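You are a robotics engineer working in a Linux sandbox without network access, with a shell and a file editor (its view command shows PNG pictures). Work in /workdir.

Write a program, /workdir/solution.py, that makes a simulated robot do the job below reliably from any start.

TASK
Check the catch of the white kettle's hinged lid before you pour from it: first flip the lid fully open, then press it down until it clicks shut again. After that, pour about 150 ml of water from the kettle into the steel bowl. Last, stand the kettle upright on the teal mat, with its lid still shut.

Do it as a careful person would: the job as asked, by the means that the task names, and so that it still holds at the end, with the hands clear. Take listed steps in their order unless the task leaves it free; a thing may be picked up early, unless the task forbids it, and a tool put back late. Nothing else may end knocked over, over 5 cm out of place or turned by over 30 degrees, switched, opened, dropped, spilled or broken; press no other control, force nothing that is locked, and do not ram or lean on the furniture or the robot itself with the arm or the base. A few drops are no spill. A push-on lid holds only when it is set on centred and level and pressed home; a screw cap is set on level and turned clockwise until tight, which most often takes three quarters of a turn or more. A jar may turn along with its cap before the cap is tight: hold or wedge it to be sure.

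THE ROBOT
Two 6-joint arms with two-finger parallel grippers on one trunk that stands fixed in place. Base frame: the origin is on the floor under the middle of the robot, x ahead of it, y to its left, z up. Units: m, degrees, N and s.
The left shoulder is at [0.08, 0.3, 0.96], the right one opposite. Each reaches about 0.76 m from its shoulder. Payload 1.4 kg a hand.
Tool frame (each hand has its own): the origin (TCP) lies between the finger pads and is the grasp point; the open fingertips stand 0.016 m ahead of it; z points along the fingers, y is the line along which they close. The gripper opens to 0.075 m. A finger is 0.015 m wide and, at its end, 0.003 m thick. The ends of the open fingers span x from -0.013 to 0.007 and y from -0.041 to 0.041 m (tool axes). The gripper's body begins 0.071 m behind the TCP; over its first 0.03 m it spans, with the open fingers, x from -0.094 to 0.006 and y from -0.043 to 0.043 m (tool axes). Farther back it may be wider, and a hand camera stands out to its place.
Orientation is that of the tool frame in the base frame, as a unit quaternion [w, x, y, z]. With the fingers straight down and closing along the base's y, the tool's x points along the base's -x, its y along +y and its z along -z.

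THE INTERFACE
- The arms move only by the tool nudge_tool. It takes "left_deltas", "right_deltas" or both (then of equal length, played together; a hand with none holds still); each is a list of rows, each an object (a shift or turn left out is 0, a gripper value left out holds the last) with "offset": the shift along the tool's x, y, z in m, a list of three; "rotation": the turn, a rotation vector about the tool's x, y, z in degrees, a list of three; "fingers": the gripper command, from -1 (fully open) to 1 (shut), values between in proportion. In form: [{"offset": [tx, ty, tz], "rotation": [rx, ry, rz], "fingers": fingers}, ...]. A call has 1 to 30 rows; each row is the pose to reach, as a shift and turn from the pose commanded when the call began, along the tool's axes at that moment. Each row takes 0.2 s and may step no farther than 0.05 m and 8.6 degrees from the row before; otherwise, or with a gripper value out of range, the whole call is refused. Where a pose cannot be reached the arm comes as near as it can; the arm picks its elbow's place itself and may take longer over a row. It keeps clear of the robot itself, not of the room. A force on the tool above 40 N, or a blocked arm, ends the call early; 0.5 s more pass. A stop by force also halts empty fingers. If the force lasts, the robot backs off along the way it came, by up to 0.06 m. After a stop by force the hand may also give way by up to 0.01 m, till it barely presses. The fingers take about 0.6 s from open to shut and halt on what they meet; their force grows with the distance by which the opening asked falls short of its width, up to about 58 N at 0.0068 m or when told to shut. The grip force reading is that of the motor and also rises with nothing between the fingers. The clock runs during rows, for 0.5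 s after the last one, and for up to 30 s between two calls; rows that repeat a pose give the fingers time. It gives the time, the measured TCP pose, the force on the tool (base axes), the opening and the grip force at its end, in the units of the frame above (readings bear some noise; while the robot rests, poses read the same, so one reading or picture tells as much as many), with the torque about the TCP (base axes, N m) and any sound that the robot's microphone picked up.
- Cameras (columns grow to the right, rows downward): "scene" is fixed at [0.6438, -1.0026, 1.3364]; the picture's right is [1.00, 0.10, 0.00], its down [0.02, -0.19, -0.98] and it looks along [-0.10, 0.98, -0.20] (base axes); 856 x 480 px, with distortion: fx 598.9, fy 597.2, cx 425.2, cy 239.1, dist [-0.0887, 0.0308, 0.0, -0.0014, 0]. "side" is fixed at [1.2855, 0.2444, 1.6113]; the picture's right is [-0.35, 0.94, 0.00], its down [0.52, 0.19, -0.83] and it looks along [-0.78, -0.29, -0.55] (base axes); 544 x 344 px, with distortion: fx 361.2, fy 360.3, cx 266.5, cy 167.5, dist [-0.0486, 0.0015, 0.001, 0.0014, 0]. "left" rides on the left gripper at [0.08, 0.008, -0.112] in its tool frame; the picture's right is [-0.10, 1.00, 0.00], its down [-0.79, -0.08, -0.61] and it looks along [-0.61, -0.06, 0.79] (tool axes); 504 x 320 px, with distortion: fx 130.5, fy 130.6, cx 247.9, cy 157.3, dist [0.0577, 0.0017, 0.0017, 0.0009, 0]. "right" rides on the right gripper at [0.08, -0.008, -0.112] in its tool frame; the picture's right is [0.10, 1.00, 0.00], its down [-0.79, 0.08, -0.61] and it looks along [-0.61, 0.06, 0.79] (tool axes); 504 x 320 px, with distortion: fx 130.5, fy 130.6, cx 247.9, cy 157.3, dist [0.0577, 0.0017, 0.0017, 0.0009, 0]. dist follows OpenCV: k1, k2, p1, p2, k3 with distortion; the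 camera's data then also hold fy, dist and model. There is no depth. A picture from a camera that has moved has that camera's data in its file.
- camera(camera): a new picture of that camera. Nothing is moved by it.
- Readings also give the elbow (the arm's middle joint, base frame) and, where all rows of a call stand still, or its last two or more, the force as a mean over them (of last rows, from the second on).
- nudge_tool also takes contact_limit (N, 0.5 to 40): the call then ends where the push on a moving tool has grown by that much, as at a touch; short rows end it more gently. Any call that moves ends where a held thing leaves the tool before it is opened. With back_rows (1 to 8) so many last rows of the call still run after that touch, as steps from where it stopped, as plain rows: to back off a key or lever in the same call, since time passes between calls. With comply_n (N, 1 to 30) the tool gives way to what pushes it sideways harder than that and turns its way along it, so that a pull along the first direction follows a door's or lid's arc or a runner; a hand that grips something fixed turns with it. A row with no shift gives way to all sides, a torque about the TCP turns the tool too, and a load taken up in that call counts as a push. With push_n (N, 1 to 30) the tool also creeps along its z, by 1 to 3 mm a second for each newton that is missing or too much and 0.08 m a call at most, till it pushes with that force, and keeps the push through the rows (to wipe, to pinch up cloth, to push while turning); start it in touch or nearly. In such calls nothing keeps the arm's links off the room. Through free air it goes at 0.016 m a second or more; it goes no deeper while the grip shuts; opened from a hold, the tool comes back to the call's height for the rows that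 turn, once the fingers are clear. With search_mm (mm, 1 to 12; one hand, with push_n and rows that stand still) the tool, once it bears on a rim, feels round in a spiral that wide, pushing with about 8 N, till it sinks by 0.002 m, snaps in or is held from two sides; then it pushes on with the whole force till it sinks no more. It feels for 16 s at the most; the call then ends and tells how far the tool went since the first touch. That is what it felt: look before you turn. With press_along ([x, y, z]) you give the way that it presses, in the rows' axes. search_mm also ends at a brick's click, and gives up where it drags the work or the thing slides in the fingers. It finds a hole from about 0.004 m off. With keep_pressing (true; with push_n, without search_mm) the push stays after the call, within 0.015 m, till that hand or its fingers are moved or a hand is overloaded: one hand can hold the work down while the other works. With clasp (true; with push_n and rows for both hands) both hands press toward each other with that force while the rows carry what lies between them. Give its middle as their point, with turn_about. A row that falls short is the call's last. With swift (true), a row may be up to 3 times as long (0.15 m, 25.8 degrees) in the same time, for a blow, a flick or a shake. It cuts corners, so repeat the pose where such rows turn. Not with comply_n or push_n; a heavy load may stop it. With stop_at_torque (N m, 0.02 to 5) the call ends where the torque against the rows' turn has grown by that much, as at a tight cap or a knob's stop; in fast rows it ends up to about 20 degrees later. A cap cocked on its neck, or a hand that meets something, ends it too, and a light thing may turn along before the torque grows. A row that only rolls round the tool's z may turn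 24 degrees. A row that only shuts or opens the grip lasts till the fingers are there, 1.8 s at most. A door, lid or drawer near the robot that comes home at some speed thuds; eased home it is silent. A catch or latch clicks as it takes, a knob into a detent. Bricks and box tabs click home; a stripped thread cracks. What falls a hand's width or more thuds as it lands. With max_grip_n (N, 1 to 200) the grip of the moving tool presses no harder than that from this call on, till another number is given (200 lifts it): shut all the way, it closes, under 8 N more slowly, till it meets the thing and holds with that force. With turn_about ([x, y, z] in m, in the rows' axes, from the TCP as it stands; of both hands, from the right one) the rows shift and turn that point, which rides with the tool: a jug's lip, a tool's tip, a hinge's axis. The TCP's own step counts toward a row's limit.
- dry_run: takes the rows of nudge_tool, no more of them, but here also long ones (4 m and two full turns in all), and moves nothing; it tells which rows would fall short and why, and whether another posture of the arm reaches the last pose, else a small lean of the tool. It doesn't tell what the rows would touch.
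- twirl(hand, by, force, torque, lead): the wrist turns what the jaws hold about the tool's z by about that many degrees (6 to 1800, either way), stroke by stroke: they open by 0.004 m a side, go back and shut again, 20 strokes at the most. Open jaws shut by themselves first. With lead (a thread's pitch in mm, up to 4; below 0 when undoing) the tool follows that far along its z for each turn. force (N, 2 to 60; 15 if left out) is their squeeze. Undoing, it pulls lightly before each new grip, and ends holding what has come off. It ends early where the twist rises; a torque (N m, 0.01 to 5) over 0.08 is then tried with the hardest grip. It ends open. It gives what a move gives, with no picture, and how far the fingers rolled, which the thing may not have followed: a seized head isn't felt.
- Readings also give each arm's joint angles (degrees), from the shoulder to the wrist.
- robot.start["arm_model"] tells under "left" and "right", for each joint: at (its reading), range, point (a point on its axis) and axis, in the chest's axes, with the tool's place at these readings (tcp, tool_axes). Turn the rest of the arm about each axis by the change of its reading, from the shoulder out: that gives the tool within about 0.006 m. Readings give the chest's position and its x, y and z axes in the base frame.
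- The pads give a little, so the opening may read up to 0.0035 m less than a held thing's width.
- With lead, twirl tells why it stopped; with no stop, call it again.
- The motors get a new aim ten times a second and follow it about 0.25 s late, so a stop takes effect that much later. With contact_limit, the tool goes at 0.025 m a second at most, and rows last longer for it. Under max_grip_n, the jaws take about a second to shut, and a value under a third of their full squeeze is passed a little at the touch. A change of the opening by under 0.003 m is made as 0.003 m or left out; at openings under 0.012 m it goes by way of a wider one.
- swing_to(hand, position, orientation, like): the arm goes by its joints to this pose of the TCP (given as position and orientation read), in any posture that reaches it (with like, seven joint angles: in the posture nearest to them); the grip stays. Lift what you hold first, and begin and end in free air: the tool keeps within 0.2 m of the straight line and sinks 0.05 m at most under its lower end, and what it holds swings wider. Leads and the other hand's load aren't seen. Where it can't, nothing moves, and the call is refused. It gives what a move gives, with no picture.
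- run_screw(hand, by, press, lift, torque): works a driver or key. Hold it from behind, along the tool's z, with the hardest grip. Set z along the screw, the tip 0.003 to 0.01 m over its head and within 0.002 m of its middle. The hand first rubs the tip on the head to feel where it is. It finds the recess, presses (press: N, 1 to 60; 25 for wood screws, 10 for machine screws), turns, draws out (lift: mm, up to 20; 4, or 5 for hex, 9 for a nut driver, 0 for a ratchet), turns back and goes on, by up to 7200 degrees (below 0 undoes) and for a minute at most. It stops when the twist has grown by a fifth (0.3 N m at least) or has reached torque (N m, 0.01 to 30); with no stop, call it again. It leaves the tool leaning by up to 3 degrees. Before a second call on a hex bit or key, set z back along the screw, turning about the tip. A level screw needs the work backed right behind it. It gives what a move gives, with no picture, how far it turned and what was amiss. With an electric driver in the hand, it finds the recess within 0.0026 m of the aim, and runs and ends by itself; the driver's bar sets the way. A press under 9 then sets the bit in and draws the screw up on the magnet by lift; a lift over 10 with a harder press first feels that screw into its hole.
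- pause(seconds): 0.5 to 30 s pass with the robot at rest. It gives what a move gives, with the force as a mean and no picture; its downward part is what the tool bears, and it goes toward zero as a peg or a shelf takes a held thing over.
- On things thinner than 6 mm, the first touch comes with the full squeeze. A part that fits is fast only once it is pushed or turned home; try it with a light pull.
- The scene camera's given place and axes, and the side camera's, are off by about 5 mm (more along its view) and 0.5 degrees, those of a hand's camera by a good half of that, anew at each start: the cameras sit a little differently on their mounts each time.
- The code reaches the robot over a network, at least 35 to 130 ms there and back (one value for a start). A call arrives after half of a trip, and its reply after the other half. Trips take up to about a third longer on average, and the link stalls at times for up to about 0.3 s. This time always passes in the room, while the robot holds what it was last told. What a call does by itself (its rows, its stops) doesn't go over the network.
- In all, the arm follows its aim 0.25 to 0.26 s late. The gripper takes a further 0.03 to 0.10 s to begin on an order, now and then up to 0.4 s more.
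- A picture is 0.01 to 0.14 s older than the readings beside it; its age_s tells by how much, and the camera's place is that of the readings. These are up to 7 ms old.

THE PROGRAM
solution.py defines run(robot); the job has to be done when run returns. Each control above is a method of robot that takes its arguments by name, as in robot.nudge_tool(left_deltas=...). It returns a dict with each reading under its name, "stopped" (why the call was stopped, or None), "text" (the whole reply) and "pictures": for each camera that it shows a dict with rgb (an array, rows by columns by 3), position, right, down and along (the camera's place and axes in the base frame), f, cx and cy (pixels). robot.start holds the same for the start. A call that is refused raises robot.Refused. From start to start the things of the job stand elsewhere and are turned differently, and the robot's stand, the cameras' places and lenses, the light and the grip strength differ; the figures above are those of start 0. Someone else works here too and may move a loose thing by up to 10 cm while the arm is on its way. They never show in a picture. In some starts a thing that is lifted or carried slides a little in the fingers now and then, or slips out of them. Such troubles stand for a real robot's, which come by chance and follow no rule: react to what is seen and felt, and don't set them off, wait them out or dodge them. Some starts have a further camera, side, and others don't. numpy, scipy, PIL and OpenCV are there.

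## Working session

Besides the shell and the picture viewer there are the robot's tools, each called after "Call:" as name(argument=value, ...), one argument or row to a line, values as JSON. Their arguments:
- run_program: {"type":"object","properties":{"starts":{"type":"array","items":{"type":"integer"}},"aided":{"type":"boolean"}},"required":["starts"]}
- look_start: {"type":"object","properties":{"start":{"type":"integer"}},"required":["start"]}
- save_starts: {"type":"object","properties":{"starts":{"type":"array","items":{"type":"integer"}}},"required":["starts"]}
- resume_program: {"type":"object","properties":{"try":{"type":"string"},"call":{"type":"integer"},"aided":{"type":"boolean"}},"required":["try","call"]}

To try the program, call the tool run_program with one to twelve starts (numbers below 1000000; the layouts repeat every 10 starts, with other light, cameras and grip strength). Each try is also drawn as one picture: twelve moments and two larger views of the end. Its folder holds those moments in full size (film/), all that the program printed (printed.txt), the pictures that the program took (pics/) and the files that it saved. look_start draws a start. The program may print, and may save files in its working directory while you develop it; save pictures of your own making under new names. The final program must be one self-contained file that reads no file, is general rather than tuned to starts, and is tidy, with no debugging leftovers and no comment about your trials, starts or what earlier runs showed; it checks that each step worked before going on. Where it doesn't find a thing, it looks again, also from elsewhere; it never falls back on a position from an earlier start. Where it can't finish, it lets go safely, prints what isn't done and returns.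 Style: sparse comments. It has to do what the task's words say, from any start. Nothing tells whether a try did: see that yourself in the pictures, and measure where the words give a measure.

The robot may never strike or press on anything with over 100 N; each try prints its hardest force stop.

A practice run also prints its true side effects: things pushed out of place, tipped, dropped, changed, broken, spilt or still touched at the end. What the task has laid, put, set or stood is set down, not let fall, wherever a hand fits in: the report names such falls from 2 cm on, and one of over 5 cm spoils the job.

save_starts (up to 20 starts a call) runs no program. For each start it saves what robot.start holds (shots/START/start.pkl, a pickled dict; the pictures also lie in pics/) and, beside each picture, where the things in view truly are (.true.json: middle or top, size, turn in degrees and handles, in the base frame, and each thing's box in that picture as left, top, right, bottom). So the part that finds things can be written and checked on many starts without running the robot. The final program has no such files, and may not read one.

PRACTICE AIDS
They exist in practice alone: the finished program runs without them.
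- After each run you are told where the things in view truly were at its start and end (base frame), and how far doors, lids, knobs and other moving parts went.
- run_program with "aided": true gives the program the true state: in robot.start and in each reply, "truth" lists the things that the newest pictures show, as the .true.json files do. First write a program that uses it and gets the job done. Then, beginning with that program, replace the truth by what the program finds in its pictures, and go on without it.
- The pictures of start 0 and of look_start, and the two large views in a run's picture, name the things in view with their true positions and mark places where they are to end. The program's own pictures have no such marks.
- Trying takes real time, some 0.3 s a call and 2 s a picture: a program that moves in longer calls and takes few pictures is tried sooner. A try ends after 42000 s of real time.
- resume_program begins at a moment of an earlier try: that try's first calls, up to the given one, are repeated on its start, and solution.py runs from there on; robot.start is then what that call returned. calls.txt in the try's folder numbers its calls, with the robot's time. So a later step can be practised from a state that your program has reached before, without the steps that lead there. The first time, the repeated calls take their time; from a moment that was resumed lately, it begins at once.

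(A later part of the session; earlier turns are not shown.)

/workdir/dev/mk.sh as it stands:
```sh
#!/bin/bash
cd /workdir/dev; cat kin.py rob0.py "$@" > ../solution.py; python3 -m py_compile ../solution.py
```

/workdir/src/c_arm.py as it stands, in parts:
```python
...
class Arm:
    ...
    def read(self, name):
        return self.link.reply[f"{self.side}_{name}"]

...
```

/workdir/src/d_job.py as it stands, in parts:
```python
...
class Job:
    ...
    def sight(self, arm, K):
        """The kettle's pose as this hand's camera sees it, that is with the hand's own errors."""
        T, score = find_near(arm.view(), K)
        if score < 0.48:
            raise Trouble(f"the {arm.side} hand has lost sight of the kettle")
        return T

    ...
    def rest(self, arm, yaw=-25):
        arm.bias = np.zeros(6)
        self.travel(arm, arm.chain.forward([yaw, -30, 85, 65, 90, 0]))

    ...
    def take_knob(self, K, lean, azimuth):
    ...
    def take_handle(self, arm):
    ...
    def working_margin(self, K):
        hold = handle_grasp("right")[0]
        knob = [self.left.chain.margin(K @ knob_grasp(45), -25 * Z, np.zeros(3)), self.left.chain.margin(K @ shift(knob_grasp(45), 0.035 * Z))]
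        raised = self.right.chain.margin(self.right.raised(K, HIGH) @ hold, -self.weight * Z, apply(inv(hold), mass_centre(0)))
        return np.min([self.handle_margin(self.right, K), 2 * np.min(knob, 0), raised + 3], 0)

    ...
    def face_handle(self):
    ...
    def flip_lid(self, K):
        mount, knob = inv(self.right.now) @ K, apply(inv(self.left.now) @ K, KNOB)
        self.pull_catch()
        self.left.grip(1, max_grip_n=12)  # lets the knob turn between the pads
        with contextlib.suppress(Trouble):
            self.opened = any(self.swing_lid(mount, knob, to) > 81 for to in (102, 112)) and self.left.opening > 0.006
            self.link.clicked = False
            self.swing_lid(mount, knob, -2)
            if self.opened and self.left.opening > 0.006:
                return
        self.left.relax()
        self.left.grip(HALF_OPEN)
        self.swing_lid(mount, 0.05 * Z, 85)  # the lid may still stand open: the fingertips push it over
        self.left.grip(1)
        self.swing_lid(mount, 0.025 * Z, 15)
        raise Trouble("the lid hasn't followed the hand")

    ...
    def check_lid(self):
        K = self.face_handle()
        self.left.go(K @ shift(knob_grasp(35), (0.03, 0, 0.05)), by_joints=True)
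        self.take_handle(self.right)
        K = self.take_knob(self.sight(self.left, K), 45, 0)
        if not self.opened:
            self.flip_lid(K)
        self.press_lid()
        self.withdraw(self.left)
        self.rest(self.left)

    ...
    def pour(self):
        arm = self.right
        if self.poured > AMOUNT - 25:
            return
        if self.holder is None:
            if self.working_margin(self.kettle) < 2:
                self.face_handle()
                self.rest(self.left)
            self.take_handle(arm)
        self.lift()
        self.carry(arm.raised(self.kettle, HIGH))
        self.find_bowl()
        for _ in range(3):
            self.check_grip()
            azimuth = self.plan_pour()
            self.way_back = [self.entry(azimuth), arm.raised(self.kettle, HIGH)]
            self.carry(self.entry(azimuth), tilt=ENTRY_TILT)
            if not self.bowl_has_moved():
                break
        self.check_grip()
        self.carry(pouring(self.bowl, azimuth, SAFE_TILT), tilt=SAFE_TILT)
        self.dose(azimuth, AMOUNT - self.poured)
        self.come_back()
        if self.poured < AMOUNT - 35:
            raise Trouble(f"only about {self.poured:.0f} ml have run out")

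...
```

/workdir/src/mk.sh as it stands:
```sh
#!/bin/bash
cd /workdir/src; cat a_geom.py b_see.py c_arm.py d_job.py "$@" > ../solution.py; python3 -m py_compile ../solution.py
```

```bash
cd /workdir/src
python3 - <<'E'
s=open('d_job.py').read()
old='''        if self.holder is None:
            if self.working_margin(self.kettle) < 2:
                self.face_handle()
                self.rest(self.left)
            self.take_handle(arm)
'''
new='''        if self.holder is None and self.working_margin(self.kettle) < 2:
            self.check_lid()  # turning the kettle by its knob may undo the catch
        if self.holder is None:
            self.take_handle(arm)
'''
assert old in s; s=s.replace(old,new)
old='''        K = self.take_knob(self.sight(self.left, K), 45, 0)
'''
s=s.replace(old,old+"        self.link.clicked = False\n")
open('d_job.py','w').write(s)
E
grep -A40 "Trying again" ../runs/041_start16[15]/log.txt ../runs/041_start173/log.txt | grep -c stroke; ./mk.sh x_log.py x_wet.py
```

```text
0
```

Call:
run_program(
  starts=[200,201,202,203,204,205,206,207,208,209,211,215],
)

```text
start 200: the program ran to its end; ended at 303 s after 329 calls; force stops 0; side effects: none; picture: runs/043_start200/film.png
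truly, at the start (base frame, m): kettle lid middle [0.467, 0.134, 1.099], turned to -0.0 degrees (shut 0.0, open 82.0); kettle middle [0.495, 0.133, 0.998], turned -3.0 degrees; steel mixing bowl middle [0.498, -0.248, 0.962], turned 97.0 degrees; silicone mat middle [0.749, 0.045, 0.903], turned 90.0 degrees; silicone spatula middle [0.468, -0.531, 0.906], turned -90.0 degrees; kettle switch middle [0.515, 0.035, 0.922], turned to -0.0 degrees (shut 0.0, open 14.0); medium glass beaker middle [0.701, 0.24, 0.947], turned -102.0 degrees; rinsing beaker middle [0.724, 0.367, 0.963], turned -82.0 degrees; cream jar lid middle [0.665, -0.55, 0.949], turned -80.0 degrees
truly, at the end (base frame, m): kettle lid middle [0.749, 0.038, 1.105], turned to -0.0 degrees (shut 0.0, open 82.0); kettle middle [0.725, 0.024, 1.004], turned -149.0 degrees; steel mixing bowl middle [0.498, -0.248, 0.962], turned 97.0 degrees; silicone mat middle [0.749, 0.045, 0.903], turned 90.0 degrees; silicone spatula middle [0.468, -0.531, 0.906], turned -90.0 degrees; cream jar lid middle [0.665, -0.55, 0.949], turned -80.0 degrees; kettle switch middle [0.654, 0.094, 0.928], turned to 0.0 degrees (shut 0.0, open 14.0); cream jar middle [0.665, -0.55, 0.926], turned -80.0 degrees; large glass beaker middle [0.82, -0.434, 0.963], turned -90.0 degrees
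truly, parts that move: kettle lid turns from 0 (shut) to 82 (open) degrees: -0 at the start, -0 to 82 on the way, -0 at the end; kettle switch turns from 0 (shut) to 14 (open) degrees: -0 at the start, -0 to -0 on the way, 0 at the end; blender run button slides from 0 (shut) to 3 (open) mm: -0 at the start, -0 to -0 on the way, -0 at the end; blender speed switch slides from 0 (shut) to 13 (open) mm: 0 at the start, 0 to 0 on the way, 0 at the end
DOSE 149 ml, weight 9.75, max tilt 94.1, bobs 43, real 3716
[ 302.8  6269 #329] DISC 329 [ 0.497 -0.249  0.900] 0.27

start 201: the program ran to its end; ended at 287 s after 347 calls; force stops 0; side effects: none; picture: runs/043_start201/film.png
truly, at the start (base frame, m): kettle lid middle [0.472, 0.164, 1.099], turned to -0.0 degrees (shut 0.0, open 82.0); kettle middle [0.491, 0.144, 0.998], turned -45.0 degrees; steel mixing bowl middle [0.498, -0.234, 0.962], turned -78.0 degrees; silicone mat middle [0.7, 0.044, 0.903], turned -90.0 degrees; silicone spatula middle [0.468, -0.531, 0.906], turned -90.0 degrees; kettle switch middle [0.44, 0.058, 0.922], turned to -0.0 degrees (shut 0.0, open 14.0); medium glass beaker middle [0.701, 0.223, 0.947], turned -102.0 degrees; rinsing beaker middle [0.724, 0.35, 0.963], turned -82.0 degrees; cream jar lid middle [0.665, -0.55, 0.949], turned -80.0 degrees
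truly, at the end (base frame, m): kettle lid middle [0.693, 0.05, 1.105], turned to -0.0 degrees (shut 0.0, open 82.0); kettle middle [0.666, 0.042, 1.004], turned -164.0 degrees; steel mixing bowl middle [0.498, -0.234, 0.962], turned -79.0 degrees; silicone mat middle [0.7, 0.044, 0.903], turned -90.0 degrees; silicone spatula middle [0.468, -0.531, 0.906], turned -90.0 degrees; kettle switch middle [0.616, 0.129, 0.928], turned to 0.0 degrees (shut 0.0, open 14.0); cream jar lid middle [0.665, -0.55, 0.949], turned -80.0 degrees; large glass beaker middle [0.82, -0.434, 0.963], turned -90.0 degrees; cream jar middle [0.665, -0.55, 0.926], turned -80.0 degrees
truly, parts that move: kettle lid turns from 0 (shut) to 82 (open) degrees: -0 at the start, -0 to 82 on the way, -0 at the end; kettle switch turns from 0 (shut) to 14 (open) degrees: -0 at the start, -0 to -0 on the way, 0 at the end
DOSE 140 ml, weight 9.92, max tilt 93.4, bobs 43, real 3566
[ 287.0  5964 #346] DISC 346 [ 0.495 -0.233  0.900] 0.27

start 202: the simulator could not run this start; take another

start 203: the program ran to its end; ended at 257 s after 297 calls; force stops 0; side effects: none; picture: runs/043_start203/film.png
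truly, at the start (base frame, m): kettle lid middle [0.448, 0.152, 1.099], turned to -0.0 degrees (shut 0.0, open 82.0); kettle middle [0.42, 0.159, 0.998], turned 167.0 degrees; steel mixing bowl middle [0.582, -0.218, 0.962], turned 85.0 degrees; silicone mat middle [0.743, 0.044, 0.903], turned -3.0 degrees; kettle switch middle [0.419, 0.259, 0.922], turned to -0.0 degrees (shut 0.0, open 14.0); silicone spatula middle [0.468, -0.531, 0.906], turned -90.0 degrees; medium glass beaker middle [0.701, 0.248, 0.947], turned -102.0 degrees; rinsing beaker middle [0.724, 0.375, 0.963], turned -82.0 degrees; cream jar lid middle [0.665, -0.55, 0.949], turned -80.0 degrees
truly, at the end (base frame, m): kettle lid middle [0.731, 0.041, 1.105], turned to -0.0 degrees (shut 0.0, open 82.0); kettle middle [0.705, 0.029, 1.004], turned -155.0 degrees; steel mixing bowl middle [0.582, -0.218, 0.962], turned 85.0 degrees; silicone mat middle [0.743, 0.044, 0.903], turned -3.0 degrees; kettle switch middle [0.643, 0.106, 0.928], turned to 0.0 degrees (shut 0.0, open 14.0); large glass beaker middle [0.82, -0.434, 0.963], turned -90.0 degrees; cream jar lid middle [0.665, -0.55, 0.949], turned -80.0 degrees; cream jar middle [0.665, -0.55, 0.926], turned -80.0 degrees; silicone spatula middle [0.468, -0.531, 0.906], turned -90.0 degrees; blender speed switch middle [1.017, -0.261, 0.961], slid to 0.0 (shut 0.0, open 0.013); blender run button middle [1.024, -0.218, 0.96], slid to -0.0 (shut 0.0, open 0.003); stick blender middle [1.006, -0.334, 0.931], turned -9.0 degrees
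truly, parts that move: kettle lid turns from 0 (shut) to 82 (open) degrees: -0 at the start, -0 to 82 on the way, -0 at the end; kettle switch turns from 0 (shut) to 14 (open) degrees: -0 at the start, -0 to -0 on the way, 0 at the end; blender run button slides from 0 (shut) to 3 (open) mm: -0 at the start, -0 to -0 on the way, -0 at the end; blender speed switch slides from 0 (shut) to 13 (open) mm: 0 at the start, 0 to 0 on the way, 0 at the end
DOSE 144 ml, weight 9.65, max tilt 92.1, bobs 54, real 4662
[ 256.4  8002 #297] DISC 297 [ 0.578 -0.218  0.900] 0.26

start 204: the program ran to its end; ended at 229 s after 269 calls; force stops 0; side effects: none; picture: runs/043_start204/film.png
truly, at the start (base frame, m): kettle lid middle [0.493, 0.021, 1.099], turned to -0.0 degrees (shut 0.0, open 82.0); kettle middle [0.484, -0.006, 0.998], turned -109.0 degrees; steel mixing bowl middle [0.51, -0.353, 0.962], turned 2.0 degrees; silicone mat middle [0.7, -0.058, 0.903], turned -90.0 degrees; silicone spatula middle [0.468, -0.631, 0.906], turned -90.0 degrees; kettle switch middle [0.384, 0.004, 0.922], turned to -0.0 degrees (shut 0.0, open 14.0); rinsing beaker middle [0.724, 0.248, 0.963], turned -82.0 degrees; medium glass beaker middle [0.701, 0.121, 0.947], turned -102.0 degrees
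truly, at the end (base frame, m): kettle lid middle [0.687, -0.058, 1.105], turned to -0.0 degrees (shut 0.0, open 82.0); kettle middle [0.667, -0.038, 1.004], turned 135.0 degrees; steel mixing bowl middle [0.51, -0.353, 0.962], turned 2.0 degrees; silicone mat middle [0.7, -0.058, 0.903], turned -90.0 degrees; silicone spatula middle [0.468, -0.631, 0.906], turned -90.0 degrees; cream jar lid middle [0.665, -0.65, 0.949], turned -80.0 degrees; large glass beaker middle [0.82, -0.534, 0.963], turned -90.0 degrees; cream jar middle [0.665, -0.65, 0.926], turned -80.0 degrees
truly, parts that move: kettle lid turns from 0 (shut) to 82 (open) degrees: -0 at the start, -0 to 82 on the way, -0 at the end; kettle switch turns from 0 (shut) to 14 (open) degrees: -0 at the start, -0 to -0 on the way, 0 at the end
DOSE 159 ml, weight 9.66, max tilt 92.4, bobs 53, real 4509
[ 228.3  7704 #269] DISC 269 [ 0.504 -0.355  0.900] 0.27

start 205: the program ran to its end; ended at 247 s after 304 calls; force stops 0; side effects: none; picture: runs/043_start205/film.png
truly, at the start (base frame, m): kettle lid middle [0.439, 0.095, 1.099], turned to -0.0 degrees (shut 0.0, open 82.0); kettle middle [0.433, 0.123, 0.998], turned 103.0 degrees; steel mixing bowl middle [0.455, -0.21, 0.962], turned -177.0 degrees; silicone mat middle [0.716, -0.019, 0.903], turned 9.0 degrees; kettle switch middle [0.522, 0.168, 0.922], turned to -0.0 degrees (shut 0.0, open 14.0); silicone spatula middle [0.468, -0.581, 0.906], turned -90.0 degrees; medium glass beaker middle [0.701, 0.188, 0.947], turned -102.0 degrees; rinsing beaker middle [0.724, 0.315, 0.963], turned -82.0 degrees
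truly, at the end (base frame, m): kettle lid middle [0.72, -0.019, 1.105], turned to -0.0 degrees (shut 0.0, open 82.0); kettle middle [0.694, -0.027, 1.004], turned -160.0 degrees; steel mixing bowl middle [0.455, -0.21, 0.962], turned -177.0 degrees; silicone mat middle [0.716, -0.019, 0.903], turned 9.0 degrees; silicone spatula middle [0.468, -0.581, 0.906], turned -90.0 degrees; cream jar lid middle [0.665, -0.6, 0.949], turned -80.0 degrees; kettle switch middle [0.639, 0.055, 0.928], turned to 0.0 degrees (shut 0.0, open 14.0); cream jar middle [0.665, -0.6, 0.926], turned -80.0 degrees; large glass beaker middle [0.82, -0.484, 0.963], turned -90.0 degrees
truly, parts that move: kettle lid turns from 0 (shut) to 82 (open) degrees: -0 at the start, -0 to 82 on the way, -0 at the end; kettle switch turns from 0 (shut) to 14 (open) degrees: -0 at the start, -0 to -0 on the way, 0 at the end
DOSE 143 ml, weight 9.87, max tilt 93.2, bobs 42, real 3582
[ 246.5  5938 #304] DISC 304 [ 0.458 -0.213  0.900] 0.27

start 206: the program ran to its end; ended at 245 s after 290 calls; force stops 0; side effects: none; picture: runs/043_start206/film.png
truly, at the start (base frame, m): kettle lid middle [0.543, 0.227, 1.099], turned to -0.0 degrees (shut 0.0, open 82.0); kettle middle [0.542, 0.199, 0.998], turned -90.0 degrees; steel mixing bowl middle [0.478, -0.252, 0.962], turned -101.0 degrees; silicone mat middle [0.754, 0.14, 0.903], turned -175.0 degrees; kettle switch middle [0.446, 0.174, 0.922], turned to -0.0 degrees (shut 0.0, open 14.0); silicone spatula middle [0.468, -0.581, 0.906], turned -90.0 degrees; medium glass beaker middle [0.701, 0.315, 0.947], turned -102.0 degrees; rinsing beaker middle [0.724, 0.442, 0.963], turned -82.0 degrees
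truly, at the end (base frame, m): kettle lid middle [0.75, 0.133, 1.105], turned to -0.0 degrees (shut 0.0, open 82.0); kettle middle [0.728, 0.115, 1.004], turned -139.0 degrees; steel mixing bowl middle [0.478, -0.252, 0.962], turned -101.0 degrees; silicone mat middle [0.754, 0.14, 0.903], turned -175.0 degrees; silicone spatula middle [0.468, -0.581, 0.906], turned -90.0 degrees; large glass beaker middle [0.82, -0.484, 0.963], turned -90.0 degrees; cream jar lid middle [0.665, -0.6, 0.949], turned -80.0 degrees; kettle switch middle [0.647, 0.172, 0.928], turned to 0.0 degrees (shut 0.0, open 14.0); cream jar middle [0.665, -0.6, 0.926], turned -80.0 degrees
truly, parts that move: kettle lid turns from 0 (shut) to 82 (open) degrees: -0 at the start, -0 to 82 on the way, -0 at the end; kettle switch turns from 0 (shut) to 14 (open) degrees: -0 at the start, -0 to -0 on the way, 0 at the end
DOSE 159 ml, weight 9.60, max tilt 93.0, bobs 42, real 3552
[ 245.3  8400 #290] DISC 290 [ 0.476 -0.255  0.900] 0.27

start 207: the program ran to its end; ended at 300 s after 357 calls; force stops 0; side effects: none; picture: runs/043_start207/film.png
truly, at the start (base frame, m): kettle lid middle [0.424, 0.178, 1.099], turned to -0.0 degrees (shut 0.0, open 82.0); kettle middle [0.417, 0.15, 0.998], turned -102.0 degrees; steel mixing bowl middle [0.461, -0.22, 0.962], turned -34.0 degrees; silicone mat middle [0.709, 0.119, 0.903], turned -155.0 degrees; kettle switch middle [0.318, 0.148, 0.922], turned to -0.0 degrees (shut 0.0, open 14.0); silicone spatula middle [0.468, -0.581, 0.906], turned -90.0 degrees; medium glass beaker middle [0.701, 0.312, 0.947], turned -102.0 degrees; rinsing beaker middle [0.724, 0.439, 0.963], turned -82.0 degrees
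truly, at the end (base frame, m): kettle lid middle [0.7, 0.117, 1.105], turned to -0.0 degrees (shut 0.0, open 82.0); kettle middle [0.677, 0.1, 1.004], turned -144.0 degrees; steel mixing bowl middle [0.461, -0.22, 0.962], turned -34.0 degrees; silicone mat middle [0.709, 0.119, 0.903], turned -155.0 degrees; silicone spatula middle [0.468, -0.581, 0.906], turned -90.0 degrees; cream jar lid middle [0.665, -0.6, 0.949], turned -80.0 degrees; cream jar middle [0.665, -0.6, 0.926], turned -80.0 degrees; large glass beaker middle [0.82, -0.484, 0.963], turned -90.0 degrees
truly, parts that move: kettle lid turns from 0 (shut) to 82 (open) degrees: -0 at the start, -0 to 82 on the way, -0 at the end; kettle switch turns from 0 (shut) to 14 (open) degrees: -0 at the start, -0 to -0 on the way, 0 at the end
DOSE 156 ml, weight 9.68, max tilt 93.4, bobs 70, real 5128
[ 299.8  8925 #357] DISC 357 [ 0.460 -0.226  0.900] 0.27

start 208: the program ran to its end; ended at 290 s after 362 calls; force stops 0; side effects: none; picture: runs/043_start208/film.png
truly, at the start (base frame, m): kettle lid middle [0.459, 0.247, 1.099], turned to -0.0 degrees (shut 0.0, open 82.0); kettle middle [0.455, 0.219, 0.998], turned -97.0 degrees; steel mixing bowl middle [0.561, -0.165, 0.962], turned 1.0 degrees; silicone mat middle [0.734, 0.19, 0.903], turned -23.0 degrees; silicone spatula middle [0.468, -0.481, 0.906], turned -90.0 degrees; kettle switch middle [0.357, 0.206, 0.922], turned to -0.0 degrees (shut 0.0, open 14.0); cream jar lid middle [0.665, -0.5, 0.949], turned -80.0 degrees; cream jar middle [0.665, -0.5, 0.926], turned -80.0 degrees; cream jar lid middle [0.645, -0.625, 0.949], turned -60.0 degrees
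truly, at the end (base frame, m): kettle lid middle [0.729, 0.186, 1.105], turned to -0.0 degrees (shut 0.0, open 82.0); kettle middle [0.709, 0.166, 1.004], turned -135.0 degrees; steel mixing bowl middle [0.561, -0.165, 0.962], turned 1.0 degrees; silicone mat middle [0.734, 0.19, 0.903], turned -23.0 degrees; large glass beaker middle [0.82, -0.384, 0.963], turned -90.0 degrees; kettle switch middle [0.624, 0.218, 0.928], turned to 0.0 degrees (shut 0.0, open 14.0); cream jar lid middle [0.665, -0.5, 0.949], turned -80.0 degrees; cream jar middle [0.665, -0.5, 0.926], turned -80.0 degrees; silicone spatula middle [0.468, -0.481, 0.906], turned -90.0 degrees
truly, parts that move: kettle lid turns from 0 (shut) to 82 (open) degrees: -0 at the start, -0 to 82 on the way, -0 at the end; kettle switch turns from 0 (shut) to 14 (open) degrees: -0 at the start, -0 to -0 on the way, 0 at the end
Trying again: the kettle has slid in the fingers.
DOSE 140 ml, weight 9.68, max tilt 92.2, bobs 56, real 4937
[ 289.8  6991 #362] DISC 362 [ 0.569 -0.168  0.900] 0.26

start 209: the program ran to its end; ended at 256 s after 303 calls; force stops 0; side effects: none; picture: runs/043_start209/film.png
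truly, at the start (base frame, m): kettle lid middle [0.5, 0.165, 1.099], turned to -0.0 degrees (shut 0.0, open 82.0); kettle middle [0.476, 0.151, 0.998], turned -150.0 degrees; steel mixing bowl middle [0.647, -0.166, 0.962], turned 154.0 degrees; silicone mat middle [0.7, 0.171, 0.903], turned -90.0 degrees; kettle switch middle [0.406, 0.222, 0.922], turned to -0.0 degrees (shut 0.0, open 14.0); silicone spatula middle [0.468, -0.581, 0.906], turned -90.0 degrees; medium glass beaker middle [0.701, 0.35, 0.947], turned -102.0 degrees
truly, at the end (base frame, m): kettle lid middle [0.692, 0.162, 1.105], turned to -0.0 degrees (shut 0.0, open 82.0); kettle middle [0.666, 0.15, 1.004], turned -155.0 degrees; steel mixing bowl middle [0.647, -0.166, 0.962], turned 154.0 degrees; silicone mat middle [0.7, 0.171, 0.903], turned -90.0 degrees; blender run button middle [1.024, -0.268, 0.96], slid to -0.0 (shut 0.0, open 0.003); blender speed switch middle [1.017, -0.311, 0.961], slid to 0.0 (shut 0.0, open 0.013); large glass beaker middle [0.82, -0.484, 0.963], turned -90.0 degrees; stick blender middle [1.006, -0.384, 0.931], turned -9.0 degrees; kettle switch middle [0.604, 0.228, 0.928], turned to 0.0 degrees (shut 0.0, open 14.0)
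truly, parts that move: kettle lid turns from 0 (shut) to 82 (open) degrees: -0 at the start, -0 to 82 on the way, -0 at the end; kettle switch turns from 0 (shut) to 14 (open) degrees: -0 at the start, -0 to -0 on the way, 0 at the end; blender run button slides from 0 (shut) to 3 (open) mm: -0 at the start, -0 to -0 on the way, -0 at the end; blender speed switch slides from 0 (shut) to 13 (open) mm: 0 at the start, 0 to 0 on the way, 0 at the end
DOSE 139 ml, weight 9.25, max tilt 90.0, bobs 54, real 5443
[ 256.2  7496 #303] DISC 303 [ 0.642 -0.168  0.900] 0.27

start 211: the program ran to its end; ended at 233 s after 266 calls; force stops 0; side effects: none; picture: runs/043_start211/film.png
truly, at the start (base frame, m): kettle lid middle [0.472, 0.164, 1.099], turned to -0.0 degrees (shut 0.0, open 82.0); kettle middle [0.491, 0.144, 0.998], turned -45.0 degrees; steel mixing bowl middle [0.498, -0.234, 0.962], turned -78.0 degrees; silicone mat middle [0.7, 0.044, 0.903], turned -90.0 degrees; silicone spatula middle [0.468, -0.531, 0.906], turned -90.0 degrees; kettle switch middle [0.44, 0.058, 0.922], turned to -0.0 degrees (shut 0.0, open 14.0); medium glass beaker middle [0.701, 0.223, 0.947], turned -102.0 degrees; rinsing beaker middle [0.724, 0.35, 0.963], turned -82.0 degrees; cream jar lid middle [0.665, -0.55, 0.949], turned -80.0 degrees
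truly, at the end (base frame, m): kettle lid middle [0.682, 0.04, 1.105], turned to -0.0 degrees (shut 0.0, open 82.0); kettle middle [0.659, 0.056, 1.004], turned 146.0 degrees; steel mixing bowl middle [0.498, -0.234, 0.962], turned -79.0 degrees; silicone mat middle [0.7, 0.044, 0.903], turned -90.0 degrees; silicone spatula middle [0.468, -0.531, 0.906], turned -90.0 degrees; cream jar lid middle [0.665, -0.55, 0.949], turned -80.0 degrees; large glass beaker middle [0.82, -0.434, 0.963], turned -90.0 degrees; cream jar middle [0.665, -0.55, 0.926], turned -80.0 degrees; kettle switch middle [0.693, 0.149, 0.928], turned to 0.0 degrees (shut 0.0, open 14.0)
truly, parts that move: kettle lid turns from 0 (shut) to 82 (open) degrees: -0 at the start, -0 to 82 on the way, -0 at the end; kettle switch turns from 0 (shut) to 14 (open) degrees: -0 at the start, -0 to -0 on the way, 0 at the end
DOSE 138 ml, weight 9.90, max tilt 94.3, bobs 44, real 3738
[ 233.0  7308 #266] DISC 266 [ 0.495 -0.237  0.900] 0.27

start 215: the program ran to its end; ended at 364 s after 466 calls; force stops 0; side effects: none; picture: runs/043_start215/film.png
truly, at the start (base frame, m): kettle lid middle [0.439, 0.095, 1.099], turned to -0.0 degrees (shut 0.0, open 82.0); kettle middle [0.433, 0.123, 0.998], turned 103.0 degrees; steel mixing bowl middle [0.455, -0.21, 0.962], turned -177.0 degrees; silicone mat middle [0.716, -0.019, 0.903], turned 9.0 degrees; kettle switch middle [0.522, 0.168, 0.922], turned to -0.0 degrees (shut 0.0, open 14.0); silicone spatula middle [0.468, -0.581, 0.906], turned -90.0 degrees; medium glass beaker middle [0.701, 0.188, 0.947], turned -102.0 degrees; rinsing beaker middle [0.724, 0.315, 0.963], turned -82.0 degrees
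truly, at the end (base frame, m): kettle lid middle [0.816, 0.154, 1.102], turned to -0.0 degrees (shut 0.0, open 82.0); kettle middle [0.789, 0.148, 1.001], turned -178.0 degrees; steel mixing bowl middle [0.455, -0.21, 0.962], turned -177.0 degrees; silicone mat middle [0.718, -0.021, 0.903], turned 9.0 degrees; silicone spatula middle [0.468, -0.581, 0.906], turned -90.0 degrees
truly, parts that move: kettle lid turns from 0 (shut) to 82 (open) degrees: -0 at the start, -0 to 82 on the way, -0 at the end; kettle switch turns from 0 (shut) to 14 (open) degrees: -0 at the start, -0 to -0 on the way, 0 at the end
DOSE 141 ml, weight 9.65, max tilt 94.0, bobs 42, real 3608
Trying again: the kettle has slid in the fingers.
Trying again: the kettle has slid in the fingers.
Trying again: the kettle has slid in the fingers.
Trying again: the handle is out of reach.
Trying again: the handle is out of reach.
Not done: stand the kettle on the mat. Reason: the handle is out of reach.
```

```bash
cd /workdir/runs; awk '/DOSE/{p=1} p' 043_start215/log.txt | grep -v "   mount\|  sight" | cut -c1-245 | head -150
```

```text
DOSE 141 ml, weight 9.65, max tilt 94.0, bobs 42, real 3608
[ 150.8  4094 #195] == come_back gaps 0.0486 0.0202
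[ 150.8  4094 #195] == pour gaps 0.0486 0.0202
[ 150.8  4110 #197] find mat [ 0.719 -0.012  0.900] [0.83 0.67] []
[ 150.8  4110 #197] stand left -155 3.7
[ 150.8  4110 #197] stand right 130 -3.0
[ 150.8  4110 #197] == come_back gaps 0.0486 0.0202
[ 150.8  4131 #198]   grip r 0.6 0.0202 held [ 0.127 -0.011  0.093] [ 0.08 -0.99 -0.15] com [ 0.0119 -0.1179 -0.0179] K [0.404 0.063 1.063] up [ 0.01 -0.02  1.00] W 9.65 
[ 157.9  4801 #207] over [0.423 0.102 0.900] carried [0.424 0.102 0.954] 
[ 157.9  4801 #207] == bring_over gaps 0.0486 0.0202
[ 159.6  4958 #209]      go r F -9.7 at [0.2873 0.1122 1.0380] err [0. 1. 9.] lag [ 0.3  2.6  2.6 14.0  1.1  5.4] 0.0202
[ 162.8  5282 #213]      go r F -6.8 at [0.2881 0.1128 1.0183] err [1. 1. 9.] lag [0.2 1.7 1.8 9.4 0.6 3.5] 0.0202
[ 164.2  5400 #214]      go r F 0.0 at [0.2854 0.1126 1.0148] err [-2.  1.  5.] lag [ 0.4 -0.6 -0.1  0.1  0.2 -0.2] 0.0202
[ 164.2  5400 #214] == set_down gaps 0.0486 0.0202
[ 164.2  5400 #214] == put_aside gaps 0.0486 0.0202
[ 164.9  5466 #215]      go r F 0.0 at [0.2840 0.1135 1.0152] err [-1.  1.  0.] lag [ 0.2  0.0  0.1 -0.3 -0.0  0.0] 0.0202
[ 168.1  5643 #217] == withdraw gaps 0.0486 0.049
[ 172.1  5655 #220] find kettle [0.423 0.111 0.900] [0.65 0.63] 
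[ 172.1  5655 #220]    yaw 180
[ 199.1  5707 #254]   grip l 0.63 0.0209 held [0.126 0.012 0.091] [ 0.02  0.97 -0.25] com [ 0.0057  0.1180 -0.0113] K [0.430 0.098 0.920] up [-0.09 -0.02  1.00] W 9.65 
[ 199.1  5707 #254] calibrated [-1.2  0.6  0.8 -0.4 -0.6  4.3]
[ 199.1  5707 #254] == take_handle gaps 0.0209 0.049
[ 199.1  5708 #255]   grip l 0.63 0.0209 held [0.126 0.011 0.091] [ 0.03  0.97 -0.25] com [ 0.0059  0.1180 -0.0114] K [0.419 0.106 0.901] up [ 0.00 -0.02  1.00] W 9.65 
[ 201.6  5713 #258]      go l F -7.2 at [0.3016 0.0699 0.9997] err [ 3. -0.  1.] lag [-0.1  2.1  2.1  9.5  1.6  3.9] 0.0209
[ 204.8  5721 #262]      go l F -9.7 at [0.3042 0.0699 1.0591] err [ 7. -1.  1.] lag [-0.1  3.1  3.6 10.7  2.4  5.0] 0.0212
[ 204.8  5723 #263]   grip l 0.82 0.0212 held [0.124 0.012 0.107] [ 0.03  0.97 -0.24] com [ 0.0230  0.1175 -0.0087] K [0.428 0.109 0.949] up [-0.03 -0.03  1.00] W 9.65 
[ 204.8  5723 #263] == lift gaps 0.0212 0.049
[ 204.8  5723 #263] == pass_to gaps 0.0212 0.049
[ 204.8  5723 #263] stand left -155 3.7
[ 204.8  5725 #264]   grip l 0.84 0.0212 held [0.124 0.013 0.107] [ 0.02  0.97 -0.24] com [ 0.0231  0.1176 -0.0087] K [0.428 0.109 0.949] up [-0.03 -0.03  1.00] W 9.65 
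[ 214.4  5748 #275] over [ 0.719 -0.012  0.906] carried [ 0.725 -0.010  0.971] 
[ 214.4  5748 #275] == bring_over gaps 0.0209 0.049
[ 214.4  5751 #277] find mat [ 0.720 -0.012  0.900] [0.96 0.88] []
[ 216.5  5755 #279]      go l F -9.7 at [ 0.6121 -0.0845  1.0467] err [4. 1. 2.] lag [-0.1  5.4  2.7 13.8  0.2  5.1] 0.0209
[ 220.4  5764 #284]      go l F -6.8 at [ 0.6137 -0.0864  1.0330] err [ 5. -1.  8.] lag [-0.1  3.9  1.4  8.5  0.1  4.0] 0.0209
[ 221.8  5768 #285]      go l F 0.0 at [ 0.6123 -0.0864  1.0293] err [ 4. -1.  4.] lag [-0.1  0.5 -0.8 -1.0 -0.0  0.1] 0.0209
[ 221.8  5768 #285] == set_down gaps 0.0209 0.049
[ 221.8  5772 #287] find kettle [ 0.734 -0.007  0.900] [0.49] 
[ 221.8  5772 #287]    yaw -155
[ 221.8  5772 #287] find mat [ 0.718 -0.013  0.900] [0.90 0.69] []
[ 221.8  5776 #288]   grip l 0.72 0.0209 held [0.126 0.013 0.108] [ 0.04  0.98 -0.19] com [ 0.0262  0.1186 -0.0120] K [ 0.721 -0.007  0.909] up [ 0.02 -0.03  1.00] W 9.65 
[ 225.5  5782 #291]      go l F -7.2 at [ 0.6136 -0.0857  1.0337] err [1. 1. 4.] lag [-0.1  3.5  2.5 10.1 -0.1  4.5] 0.0209
[ 228.8  5789 #295]      go l F -9.7 at [ 0.6124 -0.0840  1.1094] err [ 2.  1. 20.] lag [-0.0  4.0  2.6 13.0  0.2  5.1] 0.0209
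[ 228.8  5790 #296]   grip l 0.66 0.0209 held [0.126 0.014 0.107] [ 0.01  0.98 -0.22] com [ 0.0260  0.1182 -0.0093] K [ 0.731 -0.012  0.995] up [-0.05  0.01  1.00] W 9.65 
[ 228.8  5790 #296] TROUBLE in check_grip the kettle has slid in the fingers best 0.66 
[ 228.8  5790 #296] TROUBLE in lift the kettle has slid in the fingers best 0.66 
[ 228.8  5790 #296] TROUBLE in stand_on_mat the kettle has slid in the fingers best 0.66 
Trying again: the kettle has slid in the fingers.
[ 228.8  5790 #296] == come_back gaps 0.0209 0.049
[ 228.8  5791 #297]   grip l 0.75 0.0209 held [0.125 0.014 0.107] [ 0.01  0.97 -0.22] com [ 0.0227  0.1183 -0.0087] K [ 0.734 -0.013  0.999] up [-0.08  0.01  1.00] W 9.65 
[ 232.4  5801 #302] over [0.714 0.053 0.900] carried [0.721 0.052 0.975] 
[ 232.4  5801 #302] == bring_over gaps 0.0209 0.049
[ 234.1  5805 #304]      go l F -9.7 at [ 0.6059 -0.0215  1.0569] err [ 1. -0. 19.] lag [ 0.1  3.5  2.7 14.0  0.7  5.4] 0.0209
[ 237.2  5812 #308]      go l F -6.8 at [ 0.6049 -0.0212  1.0341] err [-1.  0. 16.] lag [ 0.0  2.2  1.5 10.7  0.2  4.3] 0.0209
[ 238.6  5815 #309]      go l F 0.0 at [ 0.6038 -0.0213  1.0298] err [-2.  0. 12.] lag [-0.0 -1.0 -0.0 -0.2 -0.3  0.4] 0.0209
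[ 238.6  5815 #309] == set_down gaps 0.0209 0.049
[ 238.6  5815 #309] == put_aside gaps 0.0209 0.049
[ 239.5  5817 #310]      go l F 0.0 at [ 0.6041 -0.0214  1.0311] err [ 0. -0.  1.] lag [ 0.0 -0.0 -0.2 -0.0  0.1  0.5] 0.0209
[ 242.7  5823 #312] == withdraw gaps 0.0486 0.049
[ 245.8  5827 #313] == withdraw gaps 0.0486 0.049
[ 246.6  5832 #316] find bowl [ 0.459 -0.203  0.900] [0.77 0.57] []
[ 246.6  5832 #316] find kettle [0.715 0.053 0.900] [0.64 0.65] 
[ 246.6  5832 #316]    yaw -155
[ 246.6  5832 #316] == start_over gaps 0.0486 0.049
[ 246.6  5836 #318] find mat [ 0.719 -0.012  0.900] [0.90 0.74] []
[ 246.6  5836 #318] stand left -155 3.7
[ 246.6  5836 #318] stand right 130 -2.9
[ 262.4  5865 #335]   grip l 0.62 0.0212 held [0.127 0.013 0.085] [ 0.03  0.96 -0.26] com [ 0.0016  0.1185 -0.0156] K [0.706 0.054 0.908] up [-0.00  0.01  1.00] W 9.65 
[ 262.4  5865 #335] calibrated [-0.8  2.0 -0.0 -0.1  0.2  3.3]
[ 262.4  5865 #335] == take_handle gaps 0.0212 0.049
[ 262.4  5866 #336]   grip l 0.62 0.0212 held [0.127 0.013 0.085] [ 0.04  0.97 -0.26] com [ 0.0016  0.1183 -0.0159] K [0.709 0.054 0.901] up [-0.00 -0.01  1.00] W 9.65 
[ 264.9  5871 #339]      go l F -7.2 at [ 0.6040 -0.0291  1.0082] err [1. 1. 3.] lag [-0.1  3.4  2.4 10.2  0.0  4.1] 0.0212
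[ 268.1  5878 #343]      go l F -9.7 at [ 0.6052 -0.0283  1.0528] err [  5.   1. -12.] lag [-0.1  5.6  4.3 12.4  0.2  4.7] 0.0212
[ 268.1  5880 #344]   grip l 0.74 0.0212 held [0.126 0.012 0.108] [ 0.04  0.99 -0.14] com [ 0.0265  0.1183 -0.0125] K [0.705 0.065 0.927] up [ 0.07 -0.11  0.99] W 9.65 
[ 268.1  5880 #344] TROUBLE in check_grip the kettle has slid in the fingers best 0.74 
[ 268.1  5880 #344] TROUBLE in lift the kettle has slid in the fingers best 0.74 
[ 268.1  5880 #344] TROUBLE in pass_to the kettle has slid in the fingers best 0.74 
[ 268.1  5880 #344] TROUBLE in stand_on_mat the kettle has slid in the fingers best 0.74 
Trying again: the kettle has slid in the fingers.
[ 268.1  5880 #344] == come_back gaps 0.0212 0.049
[ 268.1  5882 #345]   grip l 0.77 0.0212 held [0.126 0.011 0.108] [ 0.05  0.99 -0.14] com [ 0.0262  0.1183 -0.0128] K [0.705 0.066 0.927] up [ 0.07 -0.11  0.99] W 9.65 
[ 269.8  5886 #347] over [0.715 0.053 0.900] carried [0.725 0.052 0.946] 
[ 269.8  5886 #347] == bring_over gaps 0.0212 0.049
[ 271.5  5889 #349]      go l F -9.7 at [ 0.6104 -0.0268  1.0524] err [ 4. -1.  4.] lag [ 0.1  5.1  2.5 14.0  0.5  5.2] 0.0212
[ 275.4  5897 #354]      go l F -6.8 at [ 0.6052 -0.0259  1.0327] err [-1. -0.  5.] lag [ 0.1  2.7  1.8 11.9  0.3  4.8] 0.0212
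[ 276.8  5900 #355]      go l F 0.0 at [ 0.6033 -0.0269  1.0291] err [-3. -1.  1.] lag [ 0.2 -0.5 -0.2  1.6  0.1  0.8] 0.0212
[ 276.8  5900 #355] == set_down gaps 0.0212 0.049
[ 276.8  5900 #355] == put_aside gaps 0.0212 0.049
[ 277.5  5902 #356]      go l F 0.0 at [ 0.6030 -0.0270  1.0294] err [-0. -0.  0.] lag [ 0.0 -0.0 -0.2  0.3 -0.1  0.1] 0.0212
[ 280.7  5907 #358] == withdraw gaps 0.049 0.049
[ 284.1  5911 #359] == withdraw gaps 0.049 0.049
[ 284.8  5915 #362] find bowl [ 0.459 -0.203  0.900] [0.77 0.57] []
[ 284.8  5915 #362] find kettle [0.717 0.049 0.900] [0.64 0.65] 
[ 284.8  5916 #362]    yaw -155
[ 284.8  5916 #362] == start_over gaps 0.049 0.049
[ 284.8  5919 #364] find mat [ 0.719 -0.012  0.900] [0.90 0.74] []
[ 284.8  5919 #364] stand left -155 3.7
[ 284.8  5919 #364] stand right 130 -3.0
[ 297.4  5940 #377]   grip l 0.63 0.0209 held [0.127 0.014 0.091] [ 0.07  0.97 -0.24] com [ 0.0069  0.1181 -0.0197] K [0.711 0.053 0.899] up [ 0.00 -0.01  1.00] W 9.65 
[ 297.4  5940 #377] calibrated [-0.7  2.0 -0.0 -0.7 -0.2  3.5]
[ 297.4  5940 #377] == take_handle gaps 0.0209 0.049
[ 297.4  5941 #378]   grip l 0.63 0.0209 held [0.127 0.014 0.091] [ 0.07  0.97 -0.24] com [ 0.0072  0.1182 -0.0195] K [0.711 0.049 0.900] up [-0.00 -0.00  1.00] W 9.65 
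[ 300.1  5945 #381]      go l F -7.2 at [ 0.6054 -0.0309  1.0141] err [ 2. -0.  5.] lag [0.0 3.3 2.6 9.5 0.2 3.8] 0.0209
[ 303.3  5952 #385]      go l F -9.7 at [ 0.6071 -0.0313  1.0626] err [ 5. -1. -7.] lag [ 0.0  5.8  3.2 12.4  0.3  5.3] 0.0209
[ 303.3  5953 #386]   grip l 0.62 0.0209 held [0.128 0.014 0.090] [ 0.06  0.97 -0.23] com [ 0.0103  0.1190 -0.0190] K [0.716 0.048 0.952] up [ 0.01 -0.00  1.00] W 9.65 
[ 303.3  5953 #386] == lift gaps 0.0209 0.049
[ 303.3  5953 #386] == pass_to gaps 0.0209 0.049
[ 303.3  5953 #386] stand left -155 3.7
[ 303.3  5954 #387]   grip l 0.63 0.0209 held [0.128 0.014 0.090] [ 0.07  0.97 -0.22] com [ 0.0104  0.1190 -0.0202] K [0.715 0.050 0.952] up [ 0.02 -0.01  1.00] W 9.65 
[ 307.1  6091 #392] over [ 0.719 -0.012  0.906] carried [ 0.723 -0.006  0.961] 
[ 307.1  6091 #392] == bring_over gaps 0.0212 0.049
[ 307.1  6102 #394] find mat [ 0.719 -0.012  0.900] [0.96 0.86] []
[ 309.2  6187 #396]      go l F -9.7 at [ 0.6102 -0.0826  1.0559] err [ 6.  1. 20.] lag [-0.1  4.5  1.9 12.6  0.7  5.2] 0.0212
[ 313.1  6365 #401]      go l F -6.8 at [ 0.6105 -0.0849  1.0489] err [ 6. -1. 33.] lag [-0.1  2.5  0.4  7.6 -0.0  3.3] 0.0212
[ 314.5  6428 #402]      go l F 0.0 at [ 0.6091 -0.0848  1.0453] err [ 5. -1. 29.] lag [-0.1 -1.0 -1.3 -2.5 -0.2 -0.2] 0.0212
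[ 314.5  6428 #402] == set_down gaps 0.0212 0.049
[ 324.1  7118 #416] find kettle [0.957 0.148 0.900] [0.39] 
[ 324.1  7118 #416]    yaw -155
[ 324.1  7118 #416] find mat [ 0.721 -0.013  0.900] [0.50 0.50] []
[ 324.1  7231 #417]   grip l 0.62 0.0212 held [0.123 0.009 0.113] [-0.20  0.98  0.05] com [0.0254 0.1165 0.0125] K [ 0.735 -0.027  0.922] up [-0.01 -0.23  0.97] W 9.65 
[ 329.9  7394 #421]      go l F -7.2 at [ 0.6096 -0.0838  1.0502] err [1. 1. 5.] lag [-0.1  3.4  2.8 10.8  0.0  4.5] 0.0212
[ 333.1  7500 #425]      go l F -9.7 at [ 0.6086 -0.0816  1.1226] err [ 2.  2. 18.] lag [-0.2  3.8  4.1 12.9  0.3  5.8] 0.0212
[ 333.1  7504 #426]   grip l 0.76 0.0212 held [0.122 0.012 0.114] [-0.20  0.98  0.07] com [0.0281 0.1154 0.0091] K [ 0.739 -0.022  1.005] up [-0.05 -0.23  0.97] W 9.65 
[ 333.1  7504 #426] TROUBLE in check_grip the kettle has slid in the fingers best 0.76 
[ 333.1  7504 #426] TROUBLE in lift the kettle has slid in the fingers best 0.76 
[ 333.1  7504 #426] TROUBLE in stand_on_mat the kettle has slid in the fingers best 0.76 
Trying again: the kettle has slid in the fingers.
[ 333.1  7504 #426] == come_back gaps 0.0212 0.049
[ 333.1  7510 #427]   grip l 0.8 0.0212 held [0.121 0.013 0.114] [-0.21  0.97  0.07] com [0.0285 0.1154 0.0088] K [ 0.739 -0.022  1.004] up [-0.05 -0.23  0.97] W 9.65 
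[ 338.4  7670 #434] over [0.957 0.148 0.900] carried [0.839 0.148 0.974] 
[ 338.4  7670 #434] == bring_over gaps 0.0212 0.049
[ 340.1  7716 #436]      go l F -9.7 at [0.7061 0.1166 1.0606] err [-3. -2. 24.] lag [ 0.3  1.5  6.9 10.5 -1.3  5.2] 0.0212
[ 343.2  7815 #440]      go l F -6.8 at [0.7066 0.1170 1.0507] err [-6. -2. 29.] lag [ 0.1  0.5  4.8  4.1 -1.9  4.9] 0.0212
[ 344.9  7860 #441]      go l F 0.0 at [0.7105 0.1178 1.0323] err [-2. -1. 11.] lag [ 0.1 -4.5  7.2 -3.8  0.8  1.4] 0.0212
[ 344.9  7860 #441] == set_down gaps 0.0212 0.049
[ 344.9  7860 #441] == put_aside gaps 0.0212 0.049
[ 345.7  7881 #442]      go l F 0.0 at [0.7097 0.1173 1.0202] err [ -1.  -1. -12.] lag [ 0.0  0.3  1.3 -0.0 -0.3  0.5] 0.0212
[ 348.8  7969 #444] == withdraw gaps 0.0493 0.049
[ 352.6  8099 #445] == withdraw gaps 0.0493 0.049
[ 354.8  8156 #448] find bowl [ 0.459 -0.203  0.900] [0.78 0.56] []
[ 354.8  8156 #448] find kettle [0.825 0.164 0.900] [0.49] 
[ 354.8  8157 #448]    yaw -175
[ 354.8  8157 #448] == start_over gaps 0.0493 0.049
[ 354.8  8189 #450] find mat [ 0.721 -0.013  0.900] [0.74 0.72] []
[ 354.8  8189 #450] stand left -155 3.4
[ 354.8  8189 #450] stand right 130 -3.1
[ 354.8  8189 #450] TROUBLE in take_handle the handle is out of reach best 0 
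[ 354.8  8189 #450] TROUBLE in pass_to the handle is out of reach best 0 
[ 354.8  8189 #450] TROUBLE in stand_on_mat the handle is out of reach best 0 
Trying again: the handle is out of reach.
```

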